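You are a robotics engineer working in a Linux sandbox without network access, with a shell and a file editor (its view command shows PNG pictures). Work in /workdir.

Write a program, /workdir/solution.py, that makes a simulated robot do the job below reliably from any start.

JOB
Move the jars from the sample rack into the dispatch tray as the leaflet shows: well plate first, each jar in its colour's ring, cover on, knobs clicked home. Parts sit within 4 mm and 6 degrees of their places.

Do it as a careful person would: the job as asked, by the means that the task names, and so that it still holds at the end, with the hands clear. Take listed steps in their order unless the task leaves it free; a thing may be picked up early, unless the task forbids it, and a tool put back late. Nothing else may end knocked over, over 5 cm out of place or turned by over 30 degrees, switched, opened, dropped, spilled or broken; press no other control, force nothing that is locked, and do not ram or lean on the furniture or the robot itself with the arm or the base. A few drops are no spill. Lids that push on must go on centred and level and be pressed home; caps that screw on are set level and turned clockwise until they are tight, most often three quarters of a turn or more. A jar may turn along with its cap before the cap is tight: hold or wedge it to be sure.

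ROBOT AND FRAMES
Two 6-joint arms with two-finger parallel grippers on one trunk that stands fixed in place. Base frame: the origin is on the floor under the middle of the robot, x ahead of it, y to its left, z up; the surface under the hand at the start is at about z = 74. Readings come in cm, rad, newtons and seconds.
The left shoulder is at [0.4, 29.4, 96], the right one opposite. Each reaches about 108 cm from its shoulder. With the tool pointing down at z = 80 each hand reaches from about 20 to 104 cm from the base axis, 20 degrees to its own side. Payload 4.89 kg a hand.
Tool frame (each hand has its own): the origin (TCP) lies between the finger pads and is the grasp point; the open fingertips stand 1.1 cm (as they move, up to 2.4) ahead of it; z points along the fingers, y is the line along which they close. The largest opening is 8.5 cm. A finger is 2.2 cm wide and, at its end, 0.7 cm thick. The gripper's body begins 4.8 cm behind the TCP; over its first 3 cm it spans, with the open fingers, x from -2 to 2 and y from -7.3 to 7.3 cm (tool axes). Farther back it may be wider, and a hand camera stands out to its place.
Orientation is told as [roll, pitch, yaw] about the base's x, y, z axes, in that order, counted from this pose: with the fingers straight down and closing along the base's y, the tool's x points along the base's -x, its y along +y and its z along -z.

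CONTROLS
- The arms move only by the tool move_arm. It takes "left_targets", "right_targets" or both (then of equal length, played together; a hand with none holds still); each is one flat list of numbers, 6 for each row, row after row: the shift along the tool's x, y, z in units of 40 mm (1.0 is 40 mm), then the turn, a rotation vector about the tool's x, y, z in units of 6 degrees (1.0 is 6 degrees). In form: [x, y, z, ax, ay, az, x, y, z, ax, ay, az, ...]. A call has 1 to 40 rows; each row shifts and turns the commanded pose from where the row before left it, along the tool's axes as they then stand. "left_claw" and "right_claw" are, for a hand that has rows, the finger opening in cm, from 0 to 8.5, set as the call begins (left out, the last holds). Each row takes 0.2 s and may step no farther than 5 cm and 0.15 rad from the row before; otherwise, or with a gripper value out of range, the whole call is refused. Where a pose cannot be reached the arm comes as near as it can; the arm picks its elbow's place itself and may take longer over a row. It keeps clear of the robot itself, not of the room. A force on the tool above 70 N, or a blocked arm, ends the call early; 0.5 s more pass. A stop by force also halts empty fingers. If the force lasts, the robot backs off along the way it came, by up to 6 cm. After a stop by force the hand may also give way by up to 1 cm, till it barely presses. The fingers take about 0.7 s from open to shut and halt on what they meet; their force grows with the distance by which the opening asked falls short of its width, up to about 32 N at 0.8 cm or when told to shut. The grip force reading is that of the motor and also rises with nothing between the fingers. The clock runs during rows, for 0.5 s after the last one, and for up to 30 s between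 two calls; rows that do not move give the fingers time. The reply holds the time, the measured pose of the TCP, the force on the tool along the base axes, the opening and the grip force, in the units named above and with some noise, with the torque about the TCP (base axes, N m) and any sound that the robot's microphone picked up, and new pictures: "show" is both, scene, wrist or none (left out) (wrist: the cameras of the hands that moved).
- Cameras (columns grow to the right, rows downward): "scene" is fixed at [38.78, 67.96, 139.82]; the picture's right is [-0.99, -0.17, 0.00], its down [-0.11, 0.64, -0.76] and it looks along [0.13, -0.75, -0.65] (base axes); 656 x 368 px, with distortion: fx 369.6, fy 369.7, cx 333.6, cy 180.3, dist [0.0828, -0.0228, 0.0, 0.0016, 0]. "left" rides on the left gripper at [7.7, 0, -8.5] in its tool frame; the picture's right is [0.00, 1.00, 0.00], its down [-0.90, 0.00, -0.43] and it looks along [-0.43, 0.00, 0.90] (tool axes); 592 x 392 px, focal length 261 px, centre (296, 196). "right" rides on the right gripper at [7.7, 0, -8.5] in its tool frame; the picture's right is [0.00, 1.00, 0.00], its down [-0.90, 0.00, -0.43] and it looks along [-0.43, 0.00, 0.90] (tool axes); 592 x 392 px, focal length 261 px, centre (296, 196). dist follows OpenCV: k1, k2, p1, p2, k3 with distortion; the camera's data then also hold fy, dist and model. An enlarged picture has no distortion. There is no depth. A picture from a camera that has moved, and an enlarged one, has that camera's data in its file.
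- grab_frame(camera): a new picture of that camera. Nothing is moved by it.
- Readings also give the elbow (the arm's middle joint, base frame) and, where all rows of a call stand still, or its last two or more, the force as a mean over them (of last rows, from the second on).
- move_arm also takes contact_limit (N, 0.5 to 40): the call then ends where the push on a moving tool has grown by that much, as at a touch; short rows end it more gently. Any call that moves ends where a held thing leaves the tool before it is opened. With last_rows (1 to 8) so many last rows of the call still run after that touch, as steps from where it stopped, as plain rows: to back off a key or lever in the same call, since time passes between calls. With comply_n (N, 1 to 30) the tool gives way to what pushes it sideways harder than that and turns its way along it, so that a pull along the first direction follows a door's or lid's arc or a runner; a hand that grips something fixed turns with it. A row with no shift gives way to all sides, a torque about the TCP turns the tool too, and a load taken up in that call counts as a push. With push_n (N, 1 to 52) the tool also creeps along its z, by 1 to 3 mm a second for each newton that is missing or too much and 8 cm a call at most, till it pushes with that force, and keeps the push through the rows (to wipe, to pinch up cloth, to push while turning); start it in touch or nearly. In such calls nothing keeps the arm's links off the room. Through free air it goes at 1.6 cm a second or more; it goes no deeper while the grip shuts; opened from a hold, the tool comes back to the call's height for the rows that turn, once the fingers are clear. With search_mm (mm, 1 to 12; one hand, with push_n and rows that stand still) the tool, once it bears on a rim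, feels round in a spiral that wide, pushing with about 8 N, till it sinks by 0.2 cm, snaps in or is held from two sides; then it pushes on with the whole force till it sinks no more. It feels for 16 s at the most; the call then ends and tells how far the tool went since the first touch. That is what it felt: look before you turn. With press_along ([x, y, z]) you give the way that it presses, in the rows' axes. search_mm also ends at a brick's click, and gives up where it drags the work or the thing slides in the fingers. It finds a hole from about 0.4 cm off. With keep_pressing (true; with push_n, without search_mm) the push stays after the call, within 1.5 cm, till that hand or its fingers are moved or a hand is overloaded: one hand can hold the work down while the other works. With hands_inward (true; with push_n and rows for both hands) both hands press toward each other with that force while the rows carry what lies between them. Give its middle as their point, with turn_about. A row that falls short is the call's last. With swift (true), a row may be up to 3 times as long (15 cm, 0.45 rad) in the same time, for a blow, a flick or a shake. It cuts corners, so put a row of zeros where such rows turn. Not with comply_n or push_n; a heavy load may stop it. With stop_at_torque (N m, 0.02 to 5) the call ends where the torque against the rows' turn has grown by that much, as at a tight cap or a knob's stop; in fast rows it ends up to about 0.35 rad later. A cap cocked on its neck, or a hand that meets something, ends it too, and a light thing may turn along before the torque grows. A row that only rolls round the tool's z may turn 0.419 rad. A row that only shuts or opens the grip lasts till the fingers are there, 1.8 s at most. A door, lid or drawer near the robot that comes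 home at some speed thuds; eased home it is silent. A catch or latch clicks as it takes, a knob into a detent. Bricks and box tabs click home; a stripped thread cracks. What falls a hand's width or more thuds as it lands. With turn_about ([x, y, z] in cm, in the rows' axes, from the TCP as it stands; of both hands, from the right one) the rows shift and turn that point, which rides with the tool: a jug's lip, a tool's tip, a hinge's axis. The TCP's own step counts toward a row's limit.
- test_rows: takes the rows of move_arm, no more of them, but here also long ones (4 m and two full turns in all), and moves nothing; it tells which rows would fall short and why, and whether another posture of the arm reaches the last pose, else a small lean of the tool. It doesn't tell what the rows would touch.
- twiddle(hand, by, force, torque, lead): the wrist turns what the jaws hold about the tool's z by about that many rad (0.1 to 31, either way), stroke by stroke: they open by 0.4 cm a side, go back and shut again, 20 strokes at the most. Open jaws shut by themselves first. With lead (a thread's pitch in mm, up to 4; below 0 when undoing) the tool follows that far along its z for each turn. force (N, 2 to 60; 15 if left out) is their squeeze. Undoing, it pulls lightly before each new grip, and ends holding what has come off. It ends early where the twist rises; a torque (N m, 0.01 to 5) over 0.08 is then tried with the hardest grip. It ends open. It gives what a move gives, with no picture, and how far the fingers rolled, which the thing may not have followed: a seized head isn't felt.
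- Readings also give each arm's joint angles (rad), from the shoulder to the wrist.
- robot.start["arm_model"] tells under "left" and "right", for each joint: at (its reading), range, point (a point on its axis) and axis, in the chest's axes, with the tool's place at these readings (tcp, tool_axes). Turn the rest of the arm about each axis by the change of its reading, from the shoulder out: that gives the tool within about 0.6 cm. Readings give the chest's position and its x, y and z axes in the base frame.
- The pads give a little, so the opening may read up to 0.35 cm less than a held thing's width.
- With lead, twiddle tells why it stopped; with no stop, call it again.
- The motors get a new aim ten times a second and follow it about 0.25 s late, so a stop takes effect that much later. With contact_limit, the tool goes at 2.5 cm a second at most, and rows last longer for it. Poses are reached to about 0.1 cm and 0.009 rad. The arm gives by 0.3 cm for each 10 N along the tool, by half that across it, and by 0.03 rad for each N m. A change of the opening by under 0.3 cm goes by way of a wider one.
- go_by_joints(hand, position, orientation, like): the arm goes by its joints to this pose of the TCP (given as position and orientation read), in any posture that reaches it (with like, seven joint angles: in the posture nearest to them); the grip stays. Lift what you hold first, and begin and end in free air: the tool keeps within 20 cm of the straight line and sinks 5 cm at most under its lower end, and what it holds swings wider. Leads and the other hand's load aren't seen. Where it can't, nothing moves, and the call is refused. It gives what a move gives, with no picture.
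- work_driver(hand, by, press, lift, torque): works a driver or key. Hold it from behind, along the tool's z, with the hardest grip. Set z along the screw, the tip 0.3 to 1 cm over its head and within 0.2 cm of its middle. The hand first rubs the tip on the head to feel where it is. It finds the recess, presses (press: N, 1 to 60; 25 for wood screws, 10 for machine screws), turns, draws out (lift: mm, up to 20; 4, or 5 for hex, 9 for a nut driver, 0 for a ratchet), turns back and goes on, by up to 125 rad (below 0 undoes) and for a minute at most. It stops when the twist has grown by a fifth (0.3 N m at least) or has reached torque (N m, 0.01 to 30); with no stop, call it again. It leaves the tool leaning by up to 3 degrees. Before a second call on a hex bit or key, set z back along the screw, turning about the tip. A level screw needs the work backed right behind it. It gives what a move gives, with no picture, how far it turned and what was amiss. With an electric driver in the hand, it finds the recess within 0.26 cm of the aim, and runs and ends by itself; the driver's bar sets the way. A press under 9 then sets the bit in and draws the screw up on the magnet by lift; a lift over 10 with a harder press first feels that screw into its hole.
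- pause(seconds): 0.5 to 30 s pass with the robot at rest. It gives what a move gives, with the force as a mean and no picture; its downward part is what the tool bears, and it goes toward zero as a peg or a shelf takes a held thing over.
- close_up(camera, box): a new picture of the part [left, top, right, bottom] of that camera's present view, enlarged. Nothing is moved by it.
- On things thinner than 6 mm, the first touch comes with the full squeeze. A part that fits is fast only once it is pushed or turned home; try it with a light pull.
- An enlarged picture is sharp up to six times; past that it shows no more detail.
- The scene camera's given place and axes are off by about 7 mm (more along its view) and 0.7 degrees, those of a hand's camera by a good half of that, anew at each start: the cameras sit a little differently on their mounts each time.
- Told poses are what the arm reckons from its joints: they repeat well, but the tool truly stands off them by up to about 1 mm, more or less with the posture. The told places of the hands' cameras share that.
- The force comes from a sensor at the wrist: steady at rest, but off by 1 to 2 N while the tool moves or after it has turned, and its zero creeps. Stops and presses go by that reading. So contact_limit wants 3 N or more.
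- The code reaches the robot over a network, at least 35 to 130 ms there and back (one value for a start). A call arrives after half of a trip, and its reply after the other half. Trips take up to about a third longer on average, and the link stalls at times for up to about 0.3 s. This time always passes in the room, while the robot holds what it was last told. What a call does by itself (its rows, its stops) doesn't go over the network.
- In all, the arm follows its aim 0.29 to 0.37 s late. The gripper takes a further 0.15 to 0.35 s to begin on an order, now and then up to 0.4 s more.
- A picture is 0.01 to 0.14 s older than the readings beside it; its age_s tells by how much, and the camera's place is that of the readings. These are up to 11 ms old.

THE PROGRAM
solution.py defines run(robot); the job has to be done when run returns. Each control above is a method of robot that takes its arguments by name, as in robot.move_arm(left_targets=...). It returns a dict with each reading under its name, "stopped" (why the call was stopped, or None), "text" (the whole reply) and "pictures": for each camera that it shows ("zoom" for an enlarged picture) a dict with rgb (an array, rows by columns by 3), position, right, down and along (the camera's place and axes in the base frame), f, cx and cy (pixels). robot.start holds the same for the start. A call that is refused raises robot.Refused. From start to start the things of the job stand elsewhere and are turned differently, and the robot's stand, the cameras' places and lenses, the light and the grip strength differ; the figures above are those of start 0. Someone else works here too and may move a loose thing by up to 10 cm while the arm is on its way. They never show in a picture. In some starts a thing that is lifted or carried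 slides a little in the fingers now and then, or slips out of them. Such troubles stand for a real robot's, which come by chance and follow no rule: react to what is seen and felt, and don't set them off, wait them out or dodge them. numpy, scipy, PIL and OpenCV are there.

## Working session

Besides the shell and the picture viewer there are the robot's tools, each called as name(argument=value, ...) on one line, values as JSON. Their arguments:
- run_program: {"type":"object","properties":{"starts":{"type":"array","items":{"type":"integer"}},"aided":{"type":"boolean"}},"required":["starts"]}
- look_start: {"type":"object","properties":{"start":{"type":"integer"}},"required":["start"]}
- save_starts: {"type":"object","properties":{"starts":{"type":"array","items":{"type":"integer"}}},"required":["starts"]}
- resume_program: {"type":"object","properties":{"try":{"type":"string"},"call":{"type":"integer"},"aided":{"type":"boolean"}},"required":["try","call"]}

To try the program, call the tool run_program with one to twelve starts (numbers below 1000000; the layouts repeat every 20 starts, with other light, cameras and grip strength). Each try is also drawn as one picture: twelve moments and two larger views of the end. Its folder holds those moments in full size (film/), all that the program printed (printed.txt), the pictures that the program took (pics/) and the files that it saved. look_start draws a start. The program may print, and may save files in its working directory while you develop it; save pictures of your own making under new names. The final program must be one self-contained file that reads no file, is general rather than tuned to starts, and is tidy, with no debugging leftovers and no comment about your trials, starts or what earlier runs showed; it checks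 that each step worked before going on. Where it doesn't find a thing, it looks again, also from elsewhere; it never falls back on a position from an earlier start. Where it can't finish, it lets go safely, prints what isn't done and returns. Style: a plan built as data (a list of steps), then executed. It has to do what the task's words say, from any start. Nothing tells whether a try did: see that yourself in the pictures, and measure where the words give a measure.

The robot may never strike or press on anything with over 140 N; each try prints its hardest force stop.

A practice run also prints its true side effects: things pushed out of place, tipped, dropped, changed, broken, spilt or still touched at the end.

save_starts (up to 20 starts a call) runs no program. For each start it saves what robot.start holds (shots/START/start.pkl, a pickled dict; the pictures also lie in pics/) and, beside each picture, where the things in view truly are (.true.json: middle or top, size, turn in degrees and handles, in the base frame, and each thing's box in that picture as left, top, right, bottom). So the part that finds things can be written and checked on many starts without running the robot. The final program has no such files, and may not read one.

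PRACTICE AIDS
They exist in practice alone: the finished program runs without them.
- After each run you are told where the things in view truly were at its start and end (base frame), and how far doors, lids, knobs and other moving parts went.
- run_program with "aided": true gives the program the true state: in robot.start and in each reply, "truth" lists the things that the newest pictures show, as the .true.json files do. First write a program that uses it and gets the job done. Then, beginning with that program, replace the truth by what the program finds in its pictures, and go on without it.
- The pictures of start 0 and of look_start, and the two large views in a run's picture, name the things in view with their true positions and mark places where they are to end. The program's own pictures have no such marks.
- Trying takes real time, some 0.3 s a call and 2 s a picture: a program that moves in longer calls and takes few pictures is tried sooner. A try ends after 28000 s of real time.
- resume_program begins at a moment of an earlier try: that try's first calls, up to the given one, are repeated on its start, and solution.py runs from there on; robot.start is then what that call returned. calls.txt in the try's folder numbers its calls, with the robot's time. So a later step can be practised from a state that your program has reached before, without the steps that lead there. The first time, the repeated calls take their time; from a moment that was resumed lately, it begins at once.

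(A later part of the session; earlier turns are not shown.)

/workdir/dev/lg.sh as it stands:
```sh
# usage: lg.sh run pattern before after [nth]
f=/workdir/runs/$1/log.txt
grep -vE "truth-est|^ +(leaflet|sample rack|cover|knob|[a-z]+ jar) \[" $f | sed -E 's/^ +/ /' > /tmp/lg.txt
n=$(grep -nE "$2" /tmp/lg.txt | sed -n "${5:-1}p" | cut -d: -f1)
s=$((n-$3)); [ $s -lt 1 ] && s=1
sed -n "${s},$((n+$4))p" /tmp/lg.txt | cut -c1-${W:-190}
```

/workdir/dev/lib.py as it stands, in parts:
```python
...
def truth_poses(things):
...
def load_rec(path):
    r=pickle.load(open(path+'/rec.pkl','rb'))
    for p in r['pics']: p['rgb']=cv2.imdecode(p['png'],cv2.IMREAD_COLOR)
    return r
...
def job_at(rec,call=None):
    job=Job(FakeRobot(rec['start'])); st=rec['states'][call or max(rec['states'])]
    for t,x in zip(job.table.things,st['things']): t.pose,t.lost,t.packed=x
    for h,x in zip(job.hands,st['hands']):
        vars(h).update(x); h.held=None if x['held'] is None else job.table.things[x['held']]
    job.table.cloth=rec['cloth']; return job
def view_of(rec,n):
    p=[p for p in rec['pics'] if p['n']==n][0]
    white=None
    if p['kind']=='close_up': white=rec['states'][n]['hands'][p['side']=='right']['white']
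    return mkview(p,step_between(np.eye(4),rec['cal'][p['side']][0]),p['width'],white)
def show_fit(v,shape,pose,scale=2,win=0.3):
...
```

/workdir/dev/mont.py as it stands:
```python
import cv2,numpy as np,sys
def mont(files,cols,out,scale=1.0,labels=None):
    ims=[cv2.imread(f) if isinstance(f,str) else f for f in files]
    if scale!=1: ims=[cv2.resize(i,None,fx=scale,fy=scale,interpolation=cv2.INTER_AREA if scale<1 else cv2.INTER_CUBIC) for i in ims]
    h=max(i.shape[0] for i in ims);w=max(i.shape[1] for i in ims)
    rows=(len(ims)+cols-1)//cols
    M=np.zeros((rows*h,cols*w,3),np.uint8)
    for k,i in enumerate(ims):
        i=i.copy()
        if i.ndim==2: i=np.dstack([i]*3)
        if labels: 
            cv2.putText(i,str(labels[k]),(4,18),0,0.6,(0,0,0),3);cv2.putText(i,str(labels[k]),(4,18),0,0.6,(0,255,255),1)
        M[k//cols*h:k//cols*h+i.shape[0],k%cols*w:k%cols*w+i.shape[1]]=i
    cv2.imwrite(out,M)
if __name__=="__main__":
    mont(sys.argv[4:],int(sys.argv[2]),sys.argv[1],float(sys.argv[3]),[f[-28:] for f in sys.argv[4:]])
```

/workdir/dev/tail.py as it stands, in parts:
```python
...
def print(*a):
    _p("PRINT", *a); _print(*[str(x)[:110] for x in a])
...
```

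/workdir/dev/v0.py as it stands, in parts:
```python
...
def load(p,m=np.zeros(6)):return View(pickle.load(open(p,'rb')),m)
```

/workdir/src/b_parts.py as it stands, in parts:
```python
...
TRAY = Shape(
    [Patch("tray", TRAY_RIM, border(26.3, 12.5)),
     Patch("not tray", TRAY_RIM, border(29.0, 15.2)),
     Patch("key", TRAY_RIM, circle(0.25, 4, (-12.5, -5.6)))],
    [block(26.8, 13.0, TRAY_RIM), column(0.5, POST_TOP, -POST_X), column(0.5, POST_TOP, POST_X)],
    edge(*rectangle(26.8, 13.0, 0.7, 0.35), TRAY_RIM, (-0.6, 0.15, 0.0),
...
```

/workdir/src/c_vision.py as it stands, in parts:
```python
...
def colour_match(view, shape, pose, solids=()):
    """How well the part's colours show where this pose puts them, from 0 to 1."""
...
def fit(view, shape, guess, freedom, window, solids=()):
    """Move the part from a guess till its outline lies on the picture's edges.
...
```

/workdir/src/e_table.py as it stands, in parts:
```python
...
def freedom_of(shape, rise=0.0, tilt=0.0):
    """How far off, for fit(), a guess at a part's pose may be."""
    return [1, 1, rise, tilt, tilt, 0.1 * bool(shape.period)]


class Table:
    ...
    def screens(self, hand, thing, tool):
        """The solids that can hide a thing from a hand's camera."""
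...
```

run_program(starts=[40,42,51,53,54,55,56,57], aided=true)

```text
start 40: the program ran to its end; ended at 667 s after 322 calls; force stops 0; side effects: none; picture: runs/022_start40/film.png
truly, at the start (base frame, cm): dispatch tray middle [43.9, 3.9, 77.6], turned 126.0 degrees; well plate middle [54.2, 27.4, 74.7], turned 1.0 degrees; red powder jar middle [83.5, -29.1, 76.6], turned -131.0 degrees; orange powder jar middle [63.8, -23.4, 77.0], turned -120.0 degrees; yellow powder jar middle [69.8, -18.5, 77.0], turned -5.0 degrees; green powder jar middle [52.8, -22.3, 77.0], turned -166.0 degrees; blue powder jar middle [69.2, -24.0, 77.0], turned -97.0 degrees; purple powder jar middle [64.3, -17.9, 77.0], turned -28.0 degrees; pink powder jar middle [79.9, -18.8, 76.6], turned -42.0 degrees; black powder jar middle [37.7, -31.8, 76.6], turned -91.0 degrees; jar cover middle [66.5, 2.3, 75.3], turned -86.0 degrees; press knob middle [77.1, -30.7, 74.9], turned 59.0 degrees; press knob middle [29.3, -18.5, 74.9], turned 54.0 degrees; teal t-shirt middle [56.9, -43.6, 78.6], its own corners (two of the hem, then the upper outer ends) [[66.7, -47.9, 74.2], [63.5, -46.0, 74.1], [66.6, -39.6, 77.1], [66.5, -41.0, 74.4]], the middle of its top edge [51.0, -41.4, 81.9], 12% lying open; leaflet middle [85.7, 10.0, 87.3], turned -89.0 degrees; sample rack middle [61.3, -20.4, 74.8], turned -6.0 degrees
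truly, at the end (base frame, cm): dispatch tray middle [43.9, 3.9, 77.6], turned 125.0 degrees; well plate middle [44.0, 3.7, 75.4], turned 125.0 degrees; red powder jar middle [46.3, -4.2, 77.3], turned -126.0 degrees; orange powder jar middle [43.3, -0.1, 77.3], turned -35.0 degrees; yellow powder jar middle [40.4, 4.2, 77.3], turned -4.0 degrees; green powder jar middle [37.3, 8.4, 77.3], turned -150.0 degrees; blue powder jar middle [50.7, -1.0, 77.3], turned -37.0 degrees; purple powder jar middle [47.7, 3.1, 77.3], turned -38.0 degrees; pink powder jar middle [44.6, 7.3, 77.3], turned -17.0 degrees; black powder jar middle [41.7, 11.5, 77.3], turned -69.0 degrees; jar cover middle [44.0, 3.8, 81.2], turned -55.0 degrees; press knob middle [37.0, 13.5, 81.2], turned -31.0 degrees; press knob middle [50.8, -5.8, 81.2], turned 59.0 degrees; teal t-shirt middle [56.9, -43.6, 78.6], its own corners (two of the hem, then the upper outer ends) [[66.7, -47.9, 74.2], [63.5, -46.0, 74.1], [66.6, -39.6, 77.1], [66.5, -41.0, 74.4]], the middle of its top edge [51.0, -41.4, 81.9], 12% lying open
While trying to click the second knob home: not found: dispatch tray.
The tray is packed.
cpu 121 s, 126 pictures

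start 42: the program ran to its end; ended at 728 s after 332 calls; force stops 0; side effects: none; picture: runs/022_start42/film.png
truly, at the start (base frame, cm): dispatch tray middle [52.7, 20.6, 77.6], turned 177.0 degrees; well plate middle [76.9, 38.6, 74.7], turned 3.0 degrees; red powder jar middle [63.2, -13.8, 76.6], turned -33.0 degrees; orange powder jar middle [74.1, 11.0, 76.6], turned -41.0 degrees; yellow powder jar middle [84.8, -7.2, 77.0], turned 1.0 degrees; green powder jar middle [103.3, -13.3, 76.6], turned 141.0 degrees; blue powder jar middle [47.7, -11.9, 76.6], turned 156.0 degrees; purple powder jar middle [79.3, -7.2, 77.0], turned -22.0 degrees; pink powder jar middle [73.8, -12.7, 77.0], turned -137.0 degrees; black powder jar middle [92.4, -14.4, 76.6], turned 136.0 degrees; jar cover middle [83.9, 12.9, 75.3], turned -87.0 degrees; press knob middle [63.9, 10.0, 74.9], turned -91.0 degrees; press knob middle [54.2, -7.2, 74.9], turned 48.0 degrees; teal t-shirt middle [71.9, -33.6, 78.6], its own corners (two of the hem, then the upper outer ends) [[81.7, -37.9, 74.2], [78.5, -36.0, 74.1], [81.5, -29.6, 77.1], [81.5, -31.1, 74.4]], the middle of its top edge [66.0, -31.5, 81.9], 12% lying open; sample rack middle [76.5, -10.0, 74.8], turned 0.0 degrees
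truly, at the end (base frame, cm): dispatch tray middle [52.8, 20.6, 77.6], turned 177.0 degrees; well plate middle [52.9, 20.5, 75.4], turned 176.0 degrees; red powder jar middle [60.5, 17.3, 77.3], turned -27.0 degrees; orange powder jar middle [55.3, 17.7, 77.3], turned -73.0 degrees; yellow powder jar middle [50.1, 18.0, 77.3], turned 3.0 degrees; green powder jar middle [44.8, 18.3, 77.3], turned 82.0 degrees; blue powder jar middle [61.0, 22.8, 77.3], turned 177.0 degrees; purple powder jar middle [55.7, 23.0, 77.3], turned -45.0 degrees; pink powder jar middle [50.5, 23.3, 77.3], turned -106.0 degrees; black powder jar middle [45.3, 23.7, 77.3], turned 172.0 degrees; jar cover middle [52.9, 20.6, 81.2], turned -3.0 degrees; press knob middle [41.0, 21.3, 81.2], turned 168.0 degrees; press knob middle [64.7, 19.9, 81.2], turned -118.0 degrees
While trying to click the first knob home: the knob has left the fingers.
While trying to click the first knob home: the left arm was stopped: stopped in row 1 (left hand): the held th
The tray is packed.
cpu 107 s, 126 pictures

start 51: the program ran to its end; ended at 511 s after 264 calls; force stops 0; side effects: none; picture: runs/022_start51/film.png
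truly, at the start (base frame, cm): dispatch tray middle [58.6, 9.8, 77.6], turned -88.0 degrees; well plate middle [61.7, 33.1, 74.7], turned 2.0 degrees; red powder jar middle [63.3, -10.0, 77.0], turned -48.0 degrees; orange powder jar middle [49.4, -11.7, 76.6], turned 95.0 degrees; yellow powder jar middle [85.0, -19.7, 76.6], turned 154.0 degrees; green powder jar middle [57.5, -15.2, 77.0], turned -163.0 degrees; blue powder jar middle [42.3, -24.3, 76.6], turned 91.0 degrees; purple powder jar middle [67.2, -24.8, 76.6], turned 114.0 degrees; pink powder jar middle [34.6, 5.0, 76.6], turned -130.0 degrees; black powder jar middle [45.0, -4.8, 76.6], turned -26.0 degrees; jar cover middle [72.5, 8.0, 75.3], turned -90.0 degrees; press knob middle [37.4, -10.7, 74.9], turned -111.0 degrees; press knob middle [44.2, 8.5, 74.9], turned -83.0 degrees; teal t-shirt middle [61.9, -38.6, 78.6], its own corners (two of the hem, then the upper outer ends) [[71.7, -42.9, 74.2], [68.5, -41.0, 74.1], [71.6, -34.6, 77.1], [71.5, -36.0, 74.4]], the middle of its top edge [56.0, -36.4, 81.9], 12% lying open; sample rack middle [65.9, -12.9, 74.8], turned -3.0 degrees; leaflet middle [91.5, 9.4, 87.3], turned -88.0 degrees
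truly, at the end (base frame, cm): dispatch tray middle [58.7, 9.9, 77.6], turned -88.0 degrees; well plate middle [58.7, 9.9, 75.4], turned -88.0 degrees; red powder jar middle [61.0, 17.8, 77.3], turned -92.0 degrees; orange powder jar middle [61.2, 12.8, 77.3], turned 56.0 degrees; yellow powder jar middle [61.4, 7.4, 77.3], turned -174.0 degrees; green powder jar middle [61.6, 2.2, 77.3], turned -111.0 degrees; blue powder jar middle [55.6, 17.7, 77.3], turned 104.0 degrees; purple powder jar middle [55.9, 12.5, 77.3], turned -78.0 degrees; pink powder jar middle [56.0, 7.3, 77.3], turned -140.0 degrees; black powder jar middle [56.2, 2.1, 77.3], turned 10.0 degrees; jar cover middle [58.7, 10.0, 81.2], turned -88.0 degrees; press knob middle [59.1, -2.0, 81.2], turned -109.0 degrees; press knob middle [58.3, 21.8, 81.2], turned -176.0 degrees; teal t-shirt middle [61.9, -38.6, 78.6], its own corners (two of the hem, then the upper outer ends) [[71.7, -42.9, 74.2], [68.5, -41.0, 74.1], [71.6, -34.6, 77.1], [71.5, -36.0, 74.4]], the middle of its top edge [56.0, -36.4, 81.9], 12% lying open
The tray is packed.
cpu 78 s, 100 pictures

start 53: the program ran to its end; ended at 1124 s after 455 calls; force stops 0; side effects: none; picture: runs/022_start53/film.png
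truly, at the start (base frame, cm): dispatch tray middle [62.2, 23.8, 77.6], turned -96.0 degrees; well plate middle [69.5, 45.6, 74.7], turned -1.0 degrees; red powder jar middle [56.5, 4.6, 76.6], turned -84.0 degrees; orange powder jar middle [54.7, -3.7, 76.6], turned -160.0 degrees; yellow powder jar middle [94.3, -7.0, 76.6], turned -80.0 degrees; green powder jar middle [37.7, 3.6, 76.6], turned -89.0 degrees; blue powder jar middle [73.9, -8.3, 76.6], turned -27.0 degrees; purple powder jar middle [74.3, 2.8, 77.0], turned -22.0 degrees; pink powder jar middle [63.3, -8.1, 76.6], turned -21.0 degrees; black powder jar middle [48.1, 13.1, 76.6], turned 17.0 degrees; jar cover middle [77.5, 23.0, 75.3], turned -90.0 degrees; press knob middle [44.9, -13.5, 74.9], turned 116.0 degrees; press knob middle [50.8, 29.0, 74.9], turned -171.0 degrees; teal t-shirt middle [66.9, -23.6, 78.6], its own corners (two of the hem, then the upper outer ends) [[76.7, -27.9, 74.2], [73.5, -26.0, 74.1], [76.5, -19.6, 77.1], [76.5, -21.1, 74.4]], the middle of its top edge [61.0, -21.5, 81.9], 12% lying open; sample rack middle [71.5, 0.0, 74.8], turned 0.0 degrees
truly, at the end (base frame, cm): dispatch tray middle [62.2, 23.8, 77.6], turned -96.0 degrees; well plate middle [62.1, 23.8, 75.4], turned -96.0 degrees; red powder jar middle [65.5, 31.4, 77.3], turned -130.0 degrees; orange powder jar middle [64.9, 26.2, 77.3], turned -163.0 degrees; yellow powder jar middle [64.5, 20.9, 77.3], turned -51.0 degrees; green powder jar middle [63.8, 15.8, 77.3], turned -110.0 degrees; blue powder jar middle [60.1, 31.9, 77.3], turned 76.0 degrees; purple powder jar middle [59.6, 26.7, 77.3], turned 36.0 degrees; pink powder jar middle [59.1, 21.6, 77.3], turned 18.0 degrees; black powder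 jar middle [58.4, 16.4, 77.3], turned 16.0 degrees; jar cover middle [62.1, 23.9, 81.2], turned -96.0 degrees; press knob middle [44.9, -13.5, 74.9], turned 116.0 degrees; press knob middle [50.8, 29.0, 74.9], turned -171.0 degrees
While trying to put the cover on: the dispatch tray could not be measured.
While trying to put the cover on: the dispatch tray could not be measured.
While trying to put the cover on: the dispatch tray could not be measured.
While trying to put the cover on: the dispatch tray could not be measured.
Not done: put the cover on; click the first knob home; click the second knob home.
cpu 258 s, 193 pictures

start 54: the program ran to its end; ended at 608 s after 287 calls; force stops 0; side effects: none; picture: runs/022_start54/film.png
truly, at the start (base frame, cm): dispatch tray middle [54.0, 15.3, 77.6], turned -89.0 degrees; well plate middle [57.2, 38.6, 74.7], turned 4.0 degrees; red powder jar middle [36.3, 16.7, 76.6], turned -20.0 degrees; orange powder jar middle [76.8, -12.7, 76.6], turned 35.0 degrees; yellow powder jar middle [69.5, -6.9, 77.0], turned -2.0 degrees; green powder jar middle [52.7, -11.4, 77.0], turned -163.0 degrees; blue powder jar middle [70.5, -21.5, 76.6], turned -112.0 degrees; purple powder jar middle [64.0, -6.6, 77.0], turned -25.0 degrees; pink powder jar middle [34.1, -4.3, 76.6], turned 103.0 degrees; black powder jar middle [36.1, -17.5, 76.6], turned -50.0 degrees; jar cover middle [69.3, 16.6, 75.3], turned -92.0 degrees; press knob middle [37.4, -23.9, 74.9], turned -12.0 degrees; press knob middle [45.3, -8.2, 74.9], turned 154.0 degrees; teal t-shirt middle [56.9, -33.6, 78.6], its own corners (two of the hem, then the upper outer ends) [[66.7, -37.9, 74.2], [63.5, -36.0, 74.1], [66.5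, -29.6, 77.1], [66.5, -31.1, 74.4]], the middle of its top edge [51.0, -31.5, 81.9], 12% lying open; leaflet middle [87.9, 17.2, 87.3], turned -89.0 degrees; sample rack middle [61.1, -9.2, 74.8], turned -3.0 degrees
truly, at the end (base frame, cm): dispatch tray middle [54.2, 15.4, 77.6], turned -89.0 degrees; well plate middle [54.2, 15.5, 75.4], turned -89.0 degrees; red powder jar middle [56.7, 23.3, 77.3], turned 52.0 degrees; orange powder jar middle [56.8, 18.1, 77.3], turned 106.0 degrees; yellow powder jar middle [57.0, 12.9, 77.3], turned 79.0 degrees; green powder jar middle [57.1, 7.7, 77.3], turned -123.0 degrees; blue powder jar middle [51.4, 23.2, 77.3], turned -76.0 degrees; purple powder jar middle [51.6, 18.1, 77.3], turned 12.0 degrees; pink powder jar middle [51.6, 12.9, 77.3], turned 64.0 degrees; black powder jar middle [51.8, 7.7, 77.3], turned -14.0 degrees; jar cover middle [54.3, 15.5, 81.2], turned -89.0 degrees; press knob middle [54.5, 3.5, 81.2], turned 69.0 degrees; press knob middle [53.9, 27.3, 81.2], turned -154.0 degrees; teal t-shirt middle [56.9, -33.6, 78.6], its own corners (two of the hem, then the upper outer ends) [[66.7, -37.9, 74.2], [63.5, -36.0, 74.1], [66.5, -29.6, 77.1], [66.5, -31.1, 74.4]], the middle of its top edge [51.0, -31.5, 81.9], 12% lying open
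The tray is packed.
cpu 98 s, 111 pictures

start 55: the program ran to its end; ended at 542 s after 267 calls; force stops 0; side effects: none; picture: runs/022_start55/film.png
truly, at the start (base frame, cm): dispatch tray middle [63.7, 8.2, 77.6], turned -89.0 degrees; well plate middle [59.6, 32.4, 74.7], turned -5.0 degrees; red powder jar middle [53.6, -9.2, 76.6], turned 84.0 degrees; orange powder jar middle [73.0, -17.1, 77.0], turned -117.0 degrees; yellow powder jar middle [95.6, -17.8, 76.6], turned 112.0 degrees; green powder jar middle [41.6, -5.3, 76.6], turned 139.0 degrees; blue powder jar middle [78.5, -17.4, 77.0], turned -94.0 degrees; purple powder jar middle [50.1, -2.8, 76.6], turned 79.0 degrees; pink powder jar middle [67.5, -16.8, 77.0], turned -140.0 degrees; black powder jar middle [52.6, -24.6, 76.6], turned -17.0 degrees; jar cover middle [77.5, 8.0, 75.3], turned -90.0 degrees; press knob middle [54.1, 16.5, 74.9], turned -114.0 degrees; press knob middle [50.4, 11.5, 74.9], turned -76.0 degrees; teal t-shirt middle [66.9, -38.6, 78.6], its own corners (two of the hem, then the upper outer ends) [[76.7, -42.9, 74.2], [73.5, -41.0, 74.1], [76.5, -34.6, 77.1], [76.5, -36.1, 74.4]], the middle of its top edge [61.0, -36.5, 81.9], 12% lying open; sample rack middle [70.4, -14.2, 74.8], turned -3.0 degrees
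truly, at the end (base frame, cm): dispatch tray middle [63.8, 8.2, 77.6], turned -89.0 degrees; well plate middle [63.9, 8.3, 75.4], turned -89.0 degrees; red powder jar middle [66.4, 16.2, 77.3], turned 55.0 degrees; orange powder jar middle [66.6, 10.9, 77.3], turned -27.0 degrees; yellow powder jar middle [66.6, 5.7, 77.3], turned 164.0 degrees; green powder jar middle [66.6, 0.6, 77.3], turned 135.0 degrees; blue powder jar middle [61.0, 16.0, 77.3], turned -123.0 degrees; purple powder jar middle [61.2, 11.0, 77.3], turned 110.0 degrees; pink powder jar middle [61.2, 5.8, 77.3], turned -125.0 degrees; black powder jar middle [61.3, 0.5, 77.3], turned -56.0 degrees; jar cover middle [63.8, 8.2, 81.2], turned -89.0 degrees; press knob middle [63.9, -3.7, 81.2], turned 162.0 degrees; press knob middle [63.6, 20.1, 81.2], turned -56.0 degrees
The tray is packed.
cpu 86 s, 103 pictures

start 56: the program ran to its end; ended at 564 s after 270 calls; force stops 0; side effects: none; picture: runs/022_start56/film.png
truly, at the start (base frame, cm): dispatch tray middle [52.0, 2.5, 77.6], turned -94.0 degrees; well plate middle [46.3, 25.7, 74.7], turned 6.0 degrees; red powder jar middle [40.5, -7.8, 76.6], turned 96.0 degrees; orange powder jar middle [83.0, -27.9, 76.6], turned 87.0 degrees; yellow powder jar middle [69.8, -17.3, 77.0], turned 1.0 degrees; green powder jar middle [49.1, -29.4, 76.6], turned -83.0 degrees; blue powder jar middle [69.8, -22.8, 77.0], turned -91.0 degrees; purple powder jar middle [41.0, -26.4, 76.6], turned 37.0 degrees; pink powder jar middle [58.8, -22.8, 77.0], turned -137.0 degrees; black powder jar middle [86.1, -19.0, 76.6], turned -166.0 degrees; jar cover middle [68.6, 4.1, 75.3], turned 95.0 degrees; press knob middle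 [31.9, -11.9, 74.9], turned -82.0 degrees; press knob middle [33.7, -17.3, 74.9], turned -119.0 degrees; teal t-shirt middle [56.9, -43.6, 78.6], its own corners (two of the hem, then the upper outer ends) [[66.7, -47.9, 74.2], [63.5, -46.0, 74.1], [66.5, -39.6, 77.1], [66.5, -41.1, 74.4]], the middle of its top edge [51.0, -41.5, 81.9], 12% lying open; sample rack middle [61.5, -20.0, 74.8], turned 0.0 degrees; leaflet middle [86.9, 6.9, 87.3], turned -88.0 degrees
truly, at the end (base frame, cm): dispatch tray middle [52.1, 2.5, 77.6], turned -94.0 degrees; well plate middle [52.1, 2.4, 75.4], turned -94.0 degrees; red powder jar middle [55.3, 10.0, 77.3], turned 48.0 degrees; orange powder jar middle [55.0, 4.8, 77.3], turned 68.0 degrees; yellow powder jar middle [54.7, -0.4, 77.3], turned 7.0 degrees; green powder jar middle [54.4, -5.7, 77.3], turned 88.0 degrees; blue powder jar middle [49.9, 10.3, 77.3], turned -150.0 degrees; purple powder jar middle [49.7, 5.0, 77.3], turned 44.0 degrees; pink powder jar middle [49.1, 0.0, 77.3], turned -10.0 degrees; black powder jar middle [48.9, -5.4, 77.3], turned -114.0 degrees; jar cover middle [52.1, 2.5, 81.2], turned 86.0 degrees; press knob middle [52.8, 14.4, 81.2], turned -121.0 degrees; press knob middle [51.3, -9.4, 81.2], turned 153.0 degrees; teal t-shirt middle [56.9, -43.6, 78.6], its own corners (two of the hem, then the upper outer ends) [[66.7, -47.9, 74.2], [63.5, -46.0, 74.1], [66.5, -39.6, 77.1], [66.5, -41.1, 74.4]], the middle of its top edge [51.0, -41.5, 81.9], 12% lying open
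The tray is packed.
cpu 88 s, 103 pictures

start 57: the program ran to its end; ended at 493 s after 260 calls; force stops 0; side effects: none; picture: runs/022_start57/film.png
truly, at the start (base frame, cm): dispatch tray middle [52.5, 20.1, 77.6], turned -92.0 degrees; well plate middle [53.4, 43.3, 74.7], turned -176.0 degrees; red powder jar middle [39.5, -9.1, 76.6], turned 128.0 degrees; orange powder jar middle [63.3, -5.6, 77.0], turned -111.0 degrees; yellow powder jar middle [80.5, -12.8, 76.6], turned -40.0 degrees; green powder jar middle [34.5, 8.5, 76.6], turned -106.0 degrees; blue powder jar middle [67.5, -15.0, 76.6], turned 173.0 degrees; purple powder jar middle [31.6, -1.0, 76.6], turned 131.0 degrees; pink powder jar middle [57.8, -5.9, 77.0], turned -134.0 degrees; black powder jar middle [52.0, -0.7, 77.0], turned -65.0 degrees; jar cover middle [68.0, 18.8, 75.3], turned -93.0 degrees; press knob middle [40.2, -0.8, 74.9], turned 32.0 degrees; press knob middle [39.4, 25.0, 74.9], turned 59.0 degrees; teal t-shirt middle [56.9, -28.6, 78.6], its own corners (two of the hem, then the upper outer ends) [[66.7, -32.9, 74.2], [63.5, -31.0, 74.1], [66.5, -24.6, 77.1], [66.5, -26.1, 74.4]], the middle of its top edge [51.0, -26.5, 81.9], 12% lying open; sample rack middle [60.4, -3.0, 74.8], turned 3.0 degrees; leaflet middle [85.2, 16.3, 87.3], turned -88.0 degrees
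truly, at the end (base frame, cm): dispatch tray middle [52.5, 20.1, 77.6], turned -92.0 degrees; well plate middle [52.6, 20.0, 75.4], turned -92.0 degrees; red powder jar middle [55.6, 27.7, 77.3], turned -149.0 degrees; orange powder jar middle [55.4, 22.5, 77.3], turned -38.0 degrees; yellow powder jar middle [55.3, 17.2, 77.3], turned -2.0 degrees; green powder jar middle [55.1, 12.1, 77.3], turned -123.0 degrees; blue powder jar middle [50.3, 27.8, 77.3], turned 121.0 degrees; purple powder jar middle [50.1, 22.6, 77.3], turned 174.0 degrees; pink powder jar middle [50.0, 17.4, 77.3], turned -111.0 degrees; black powder jar middle [49.8, 12.2, 77.3], turned -47.0 degrees; jar cover middle [52.6, 20.1, 81.2], turned -92.0 degrees; press knob middle [52.1, 8.2, 81.2], turned 55.0 degrees; teal t-shirt middle [56.9, -28.6, 78.6], its own corners (two of the hem, then the upper outer ends) [[66.7, -32.9, 74.2], [63.5, -31.0, 74.1], [66.5, -24.6, 77.1], [66.5, -26.1, 74.4]], the middle of its top edge [51.0, -26.5, 81.9], 12% lying open
The tray is packed.
cpu 79 s, 101 pictures
```

```bash
cd /workdir/dev; cat > k3.py <<'EOF'
"""tray fit support at the true pose in all pictures used for the tray"""
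from lib import *
ims=[];lab=[]
for run in sys.argv[1:]:
    rec=load_rec('/workdir/runs/'+run); out=[]; bad=0
    for p in rec['pics']:
        st={n:(P,l,k) for n,P,l,k in p['things']}
        kind='L' if 'locate_tray' in p['by'] and 'find' not in p['by'] else 'u' if p['by'][-2]=='line_up' and 'jar' not in p['held'] else None
        if not kind or len(out)>13: continue
        v=view_of(rec,p['n']); job=job_at(rec,p['n']-1); h=getattr(job,p['side'])
        true=truth_poses(p['truth'])['tray'][0]; sc=job.table.screens(h,job.table.tray,v.tool)
        r=fit(v,TRAY,true,freedom_of(TRAY),0.3,sc); cm=colour_match(v,TRAY,r.pose,sc)
        out.append('%s%s %.2f/%.2f'%(kind,'c'*st['cover'][2],r.support,cm))
        if (r.support<0.72 or cm<0.72 and kind=='L') and bad<2:
            bad+=1; ims.append(show_fit(v,TRAY,r.pose,2,0.15)[0]); lab.append('%s %d %.2f/%.2f'%(run,p['n'],r.support,cm))
    print(run,' '.join(out))
if ims: mont(ims[:6],2,'/workdir/view/a.png',0.75,lab)
EOF
python3 k3.py 022_start53 022_start40 022_start54 022_start42 022_start51 022_start55 022_start56 022_start57
```

```text
022_start53 L 0.95/0.98 u 1.00/1.00 L 0.97/0.97 L 0.95/0.98 L 0.95/0.98 u 0.86/0.81 L 0.63/0.72 L 0.98/0.92 L 0.98/0.47 L 0.76/0.63 L 0.64/0.73 L 0.62/0.71 L 0.97/0.60 L 0.74/0.44
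022_start40 L 0.98/0.99 u 0.98/1.00 L 0.97/0.97 L 0.98/0.96 L 0.98/0.96 u 0.91/0.57 L 0.56/0.44 L 0.98/0.91 uc 0.97/0.92 uc 0.37/0.51 Lc 0.54/0.45 uc 0.94/0.91
022_start54 L 0.96/0.98 u 1.00/0.00 L 0.98/0.96 L 0.97/0.99 L 0.96/0.99 u 0.87/0.81 L 0.96/0.74 uc 0.93/0.74 uc 0.82/0.82
022_start42 L 0.97/0.97 u 1.00/1.00 L 0.98/0.94 L 0.92/0.95 L 0.92/0.95 u 0.82/0.22 L 0.80/0.20 L 0.70/0.73 uc 0.96/0.28 uc 1.00/0.90
022_start51 L 0.97/0.96 u 1.00/0.92 L 0.98/0.89 L 0.97/0.97 L 0.97/0.97 u 0.87/0.81 L 0.92/0.73 uc 0.99/0.91 uc 0.91/0.58
022_start55 L 0.96/0.99 u 1.00/0.00 L 0.97/0.98 L 0.99/0.97 L 0.98/0.97 u 0.86/0.81 L 0.86/0.72 uc 0.97/0.73 uc 0.90/0.56
022_start56 L 0.97/0.98 u 0.98/0.00 L 0.98/0.96 L 1.00/0.97 L 1.00/0.97 u 0.86/0.81 L 0.83/0.74 uc 0.63/0.84 uc 0.96/0.59 uc 0.94/0.91
022_start57 L 0.96/0.98 u 1.00/0.00 L 0.97/0.98 L 0.96/0.95 L 0.97/0.97 u 0.87/0.81 L 0.96/0.74 uc 0.73/0.50 uc 0.93/0.93
```

View /workdir/view/a.png

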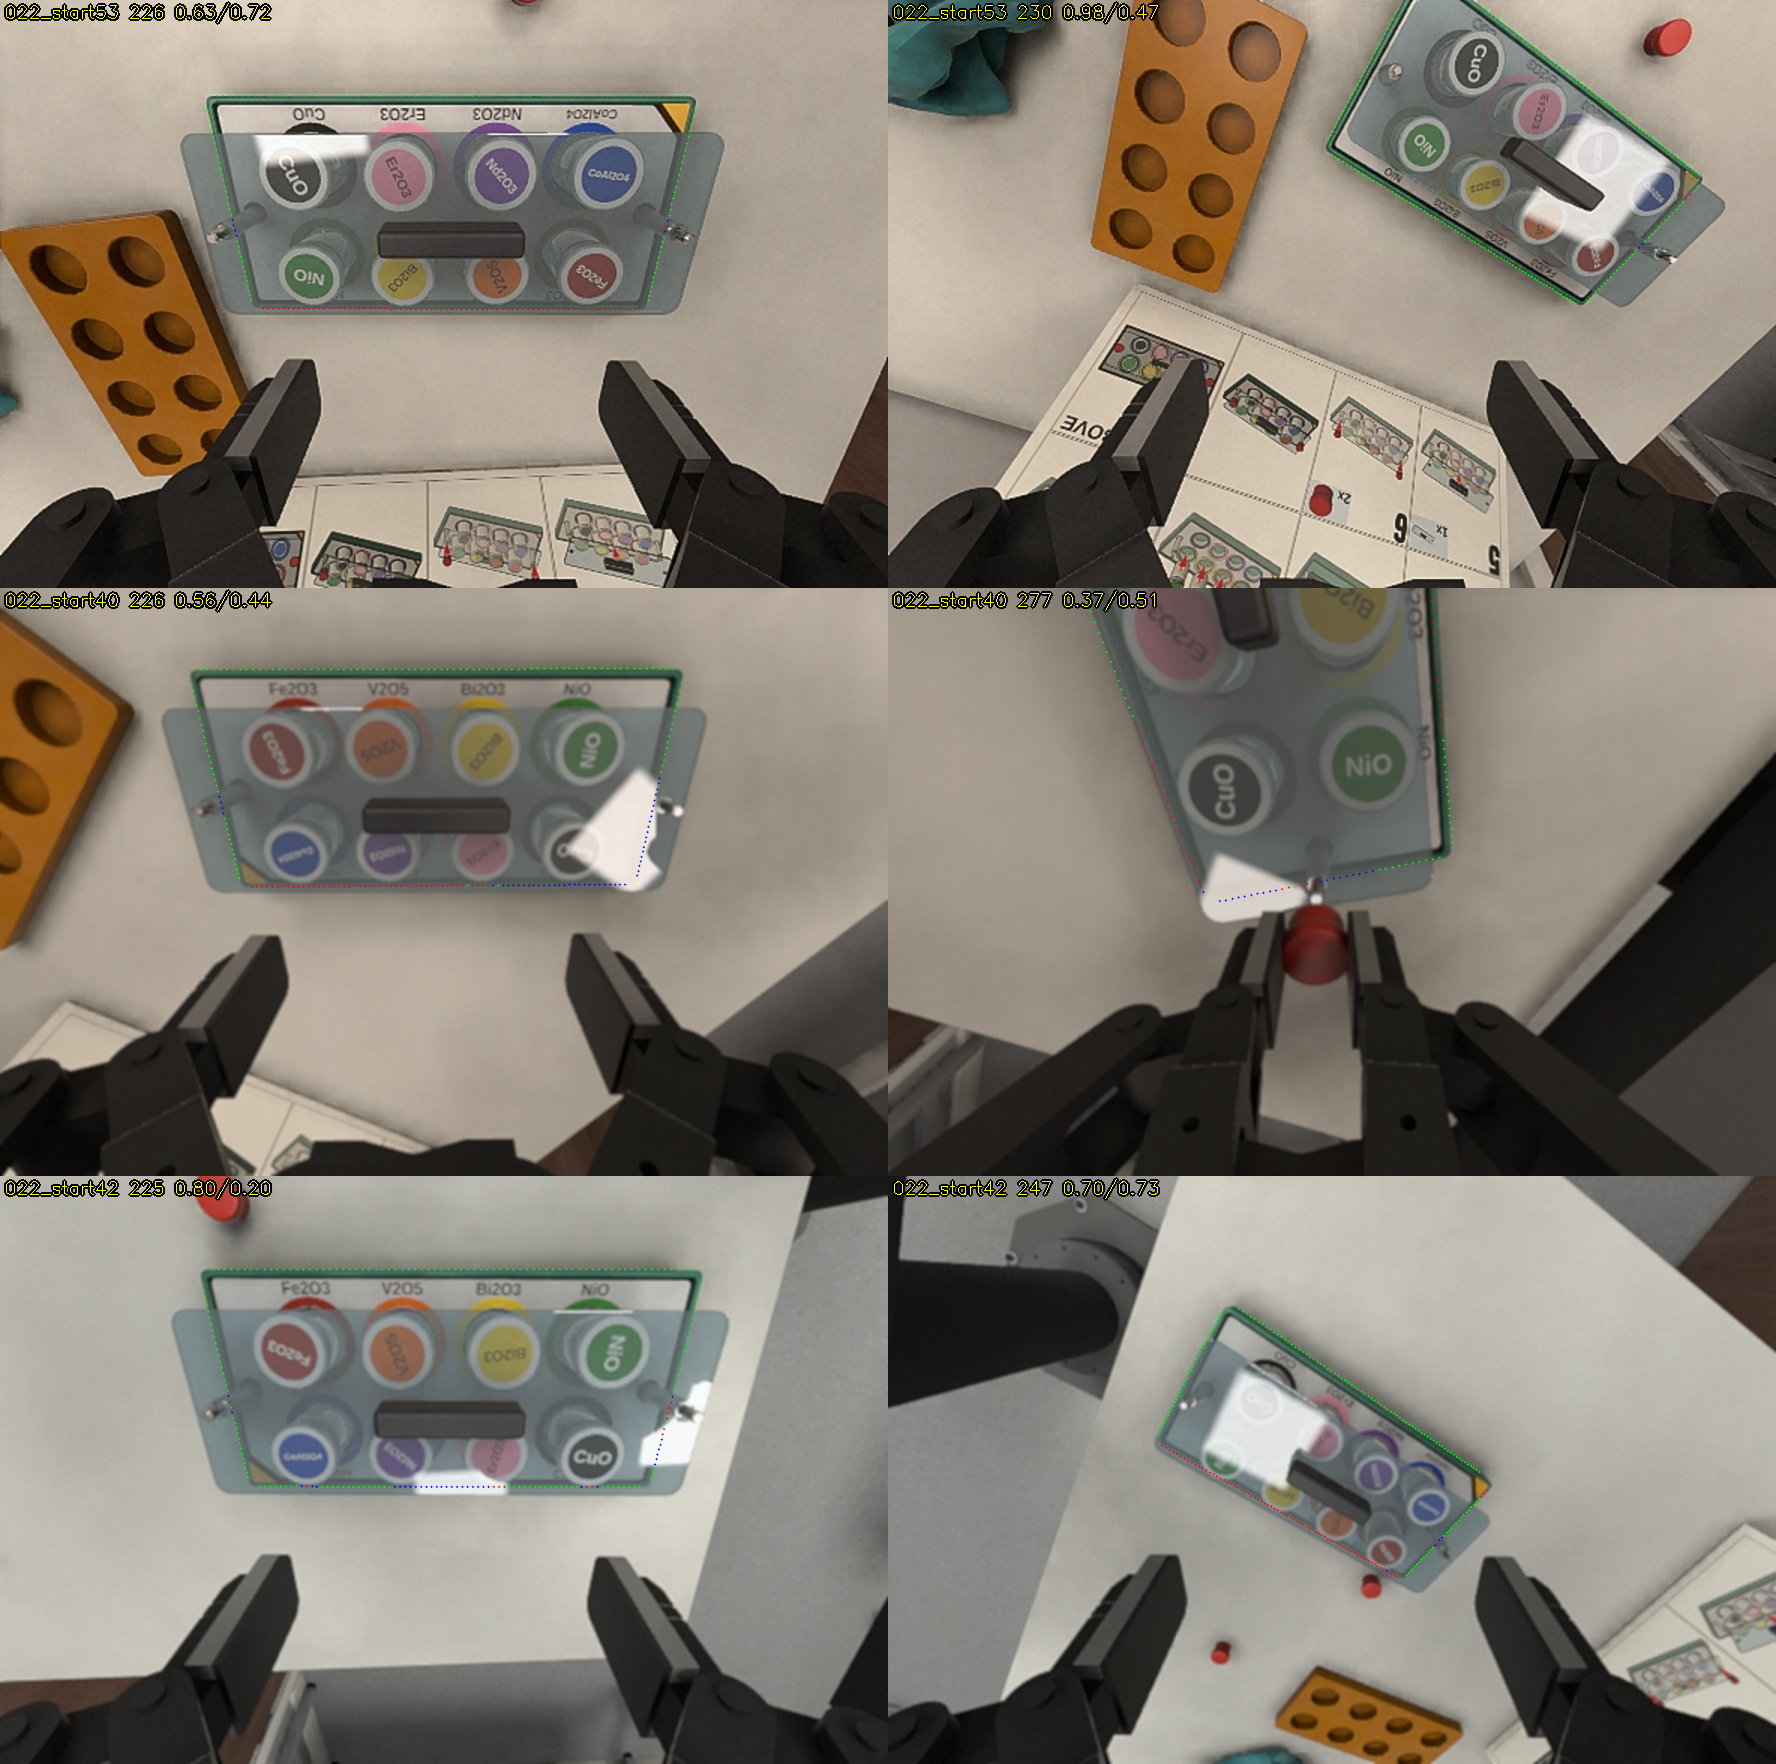

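```bash
cd /workdir/dev; cat > k4.py <<'EOF'
"""things that moved without being held"""
import pickle,sys,glob,numpy as np
for run in sorted(sum((glob.glob('/workdir/runs/'+a+'*') for a in sys.argv[1:]),[])):
    rec=pickle.load(open(run+'/rec.pkl','rb')); last={}; out=[]; heldrecent={}
    for p in [dict(n=0,truth=rec['start']['truth'],held=None)]+rec['pics']:
        for n in range(max(p['n']-12,0),p['n']+1):
            for h in rec['states'].get(n,{}).get('hands',[]):
                if h['held'] is not None: heldrecent[rec['pics'][0]['things'][h['held']][0].split()[0]]=1
        for x in p['truth']:
            k=x['name']; c=np.array(x['centre'])
            if any(h in k for h in heldrecent): continue
            old=last.setdefault(k,[])
            if old and min(np.linalg.norm(c-o) for o in old)>0.6 and (len(old)>1 or 'knob' not in k): out.append((p['n'],k,old[-1].tolist(),c.tolist()))
            if not old or min(np.linalg.norm(c-o) for o in old)>0.6: old.append(c)
    print(run[-12:],out)
EOF
python3 k4.py 012 016 021 022; cd ..; W=200 bash dev/lg.sh 022_start42 "has left the fingers" 8 90 | grep -vE "^ fit|^ #.* left [0-9]+  \[.*w 3.6|powder jar|shirt" | head -48
```

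```text
/012_start10 []
s/012_start8 []
s/016_start1 []
/016_start12 []
s/016_start2 []
/016_start20 []
s/016_start7 []
s/016_start9 []
/021_start21 [(169, 'purple powder jar', [94.2, -6.1, 76.6], [100.4, -10.6, 76.6])]
/021_start27 []
/021_start29 []
/021_start32 []
/022_start40 []
/022_start42 []
/022_start51 []
/022_start53 []
/022_start54 []
/022_start55 [(97, 'yellow powder jar', [95.6, -17.8, 76.6], [91.2, -13.2, 76.6])]
/022_start56 []
/022_start57 []
 < approach  -> [54.33 -7.24 2.72 | r0.0 p0.0 y-90.0]
 #253 t554.8 left 6 {'contact_limit': 5} [54.33, -7.29, 76.77] [0.0, -0.002, -1.569] F [0.0, 0.3, 0.4] w 3.6 0.0  
 #255 t556.6 left 2 {'left_claw': 1.0000000000000002} [54.33, -7.29, 76.78] [0.0, -0.002, -1.571] F [0.0, 0.6, 0.9] w 2.17 19.5  
 TRUE press knob [54.3, -7.3, 74.9] yaw 48.0 tilt 0 in tool [-0.01 -0.03  1.88]
 #256 t558.4 left 5  [54.31, -7.23, 79.2] [0.0, -0.002, -1.569] F [0.0, 0.4, 0.0] w 0.99 0.0  
 TRUE press knob [57.6, -6.1, 75.2] yaw 122.0 tilt 95 in tool [1.13 3.29 4.  ]
 ! pick the knob has left the fingers
 ! fetch the knob has left the fingers
! insert the knob has left the fingers
PRINT While trying to click the first knob home: the knob has left the fingers.
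> insert (knob)
 > fetch (knob)
 > retrieve (knob)
 > find_fallen (knob)
 #257 t559.3 left 10  [54.31, -7.23, 79.2] [0.0, -0.002, -1.569] F [0.1, 0.4, -0.1] w 0.99 0.0 STOP stopped in row 1 (left hand): the held thing left the tool 
 TRUE press knob [57.3, -6.4, 75.0] yaw 115.0 tilt 80 in tool [0.83 2.99 4.2 ]
 ! find_fallen the left arm was stopped: stopped in row 1 (left hand): the held thing left the tool; the commanded pose is now the measured one
 ! retrieve the left arm was stopped: stopped in row 1 (left hand): the held thing left the tool; the commanded pose is now the measured one
 ! fetch the left arm was stopped: stopped in row 1 (left hand): the held thing left the tool; the commanded pose is now the measured one
! insert the left arm was stopped: stopped in row 1 (left hand): the held thing left the tool; the commanded pose is now the measured one
PRINT While trying to click the first knob home: the left arm was stopped: stopped in row 1 (left hand): the held thing left the tool; the commanded pose is now the measured one.
> insert (knob)
 > fetch (knob)
 > retrieve (knob)
 > find_fallen (knob)
 #258 t562.3 left 10  [54.27, -7.62, 99.53] [0.0, -0.002, -1.569] F [0.0, -0.1, -0.5] w 0.99 0.1  
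 #260 t567.5 left 20  [58.13, -20.33, 99.49] [0.005, 0.0, -0.004] F [3.2, 3.1, 0.8] w 0.99 0.1  
 #262 t570.4 left 9  [48.71, -7.31, 99.47] [0.005, 0.0, -0.004] F [3.3, 3.0, 1.0] w 0.99 0.0  
 #264 t573.6 left 9  [60.38, -6.39, 87.53] [-0.003, 0.0, -0.002] F [2.5, 2.9, 0.7] w 0.99 0.0  
 #266 t578.8 left 20  [66.28, -11.51, 87.47] [0.002, 0.002, -1.567] F [0.2, 0.2, -0.4] w 0.99 0.0  
 TRUE leaflet [102.2, 14.4, 87.3] yaw -88.0 tilt 0 in tool [25.77 36.02  0.29]
 #268 t583.9 left 20  [52.51, -15.01, 87.5] [0.003, 0.0, -3.138] F [-0.7, -0.9, -0.9] w 0.99 0.0  
 #270 t589.1 left 20  [57.54, 2.8, 90.71] [-0.001, -0.351, -1.571] F [0.8, -0.4, -0.2] w 0.99 0.2  
 attitude (view#265,view#267,view#269,view#271) [57.624 -6.351  1.   ] -> middle [57.388 -6.438  0.929] axis [0.867 0.476 0.146] lean 82 share 0.92
 > stand_up (knob)
 < rescue_for (left,knob) -> ([58.69 -5.78 2.79 | r-1.9 p-30.0 y-150.1],1.19)
 < rescue_for (right,knob) -> ([58.95 -5.63 2.73 | r2.1 p38.0 y30.3],1.82)
 #272 t594.5 left 2 {'left_claw': 3.6} [57.54, 2.8, 90.71] [-0.001, -0.351, -1.571] F [0.4, -0.2, -0.3] w 3.6 0.1  
 #274 t601.5 left 11 {'contact_limit': 4} [58.68, -5.73, 76.78] [-0.031, -0.525, -2.616] F [-0.1, 0.2, 0.2] w 3.6 0.1  
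 #275 t603.2 left 2 {'left_claw': 1.0000000000000002} [58.68, -5.73, 76.78] [-0.031, -0.525, -2.616] F [0.1, 0.4, -0.2] w 2.17 19.8  
 TRUE press knob [57.3, -6.5, 75.1] yaw 114.0 tilt 80 in tool [-0.53  0.04  2.25]
 #276 t605.0 left 5  [58.6, -5.81, 79.26] [-0.031, -0.525, -2.616] F [0.0, 0.1, -0.5] w 2.17 19.3  
 TRUE press knob [57.2, -6.6, 77.6] yaw 114.0 tilt 81 in tool [-0.56  0.05  2.24]
 > set_down (left)
 #277 t614.2 left 40  [57.6, -6.01, 79.59] [0.005, 0.847, 0.079] F [3.5, 4.4, 1.3] w 2.17 19.5  
 TRUE press knob [56.2, -6.2, 77.8] yaw -115.0 tilt 2 in tool [-0.41 -0.09  2.24]
 #278 t616.4 left 7  [57.58, -6.03, 79.63] [0.003, 0.902, 0.171] F [3.6, 4.6, 1.2] w 2.17 19.7  
 TRUE press knob [56.1, -6.3, 77.9] yaw -110.0 tilt 1 in tool [-0.42 -0.02  2.25]
```

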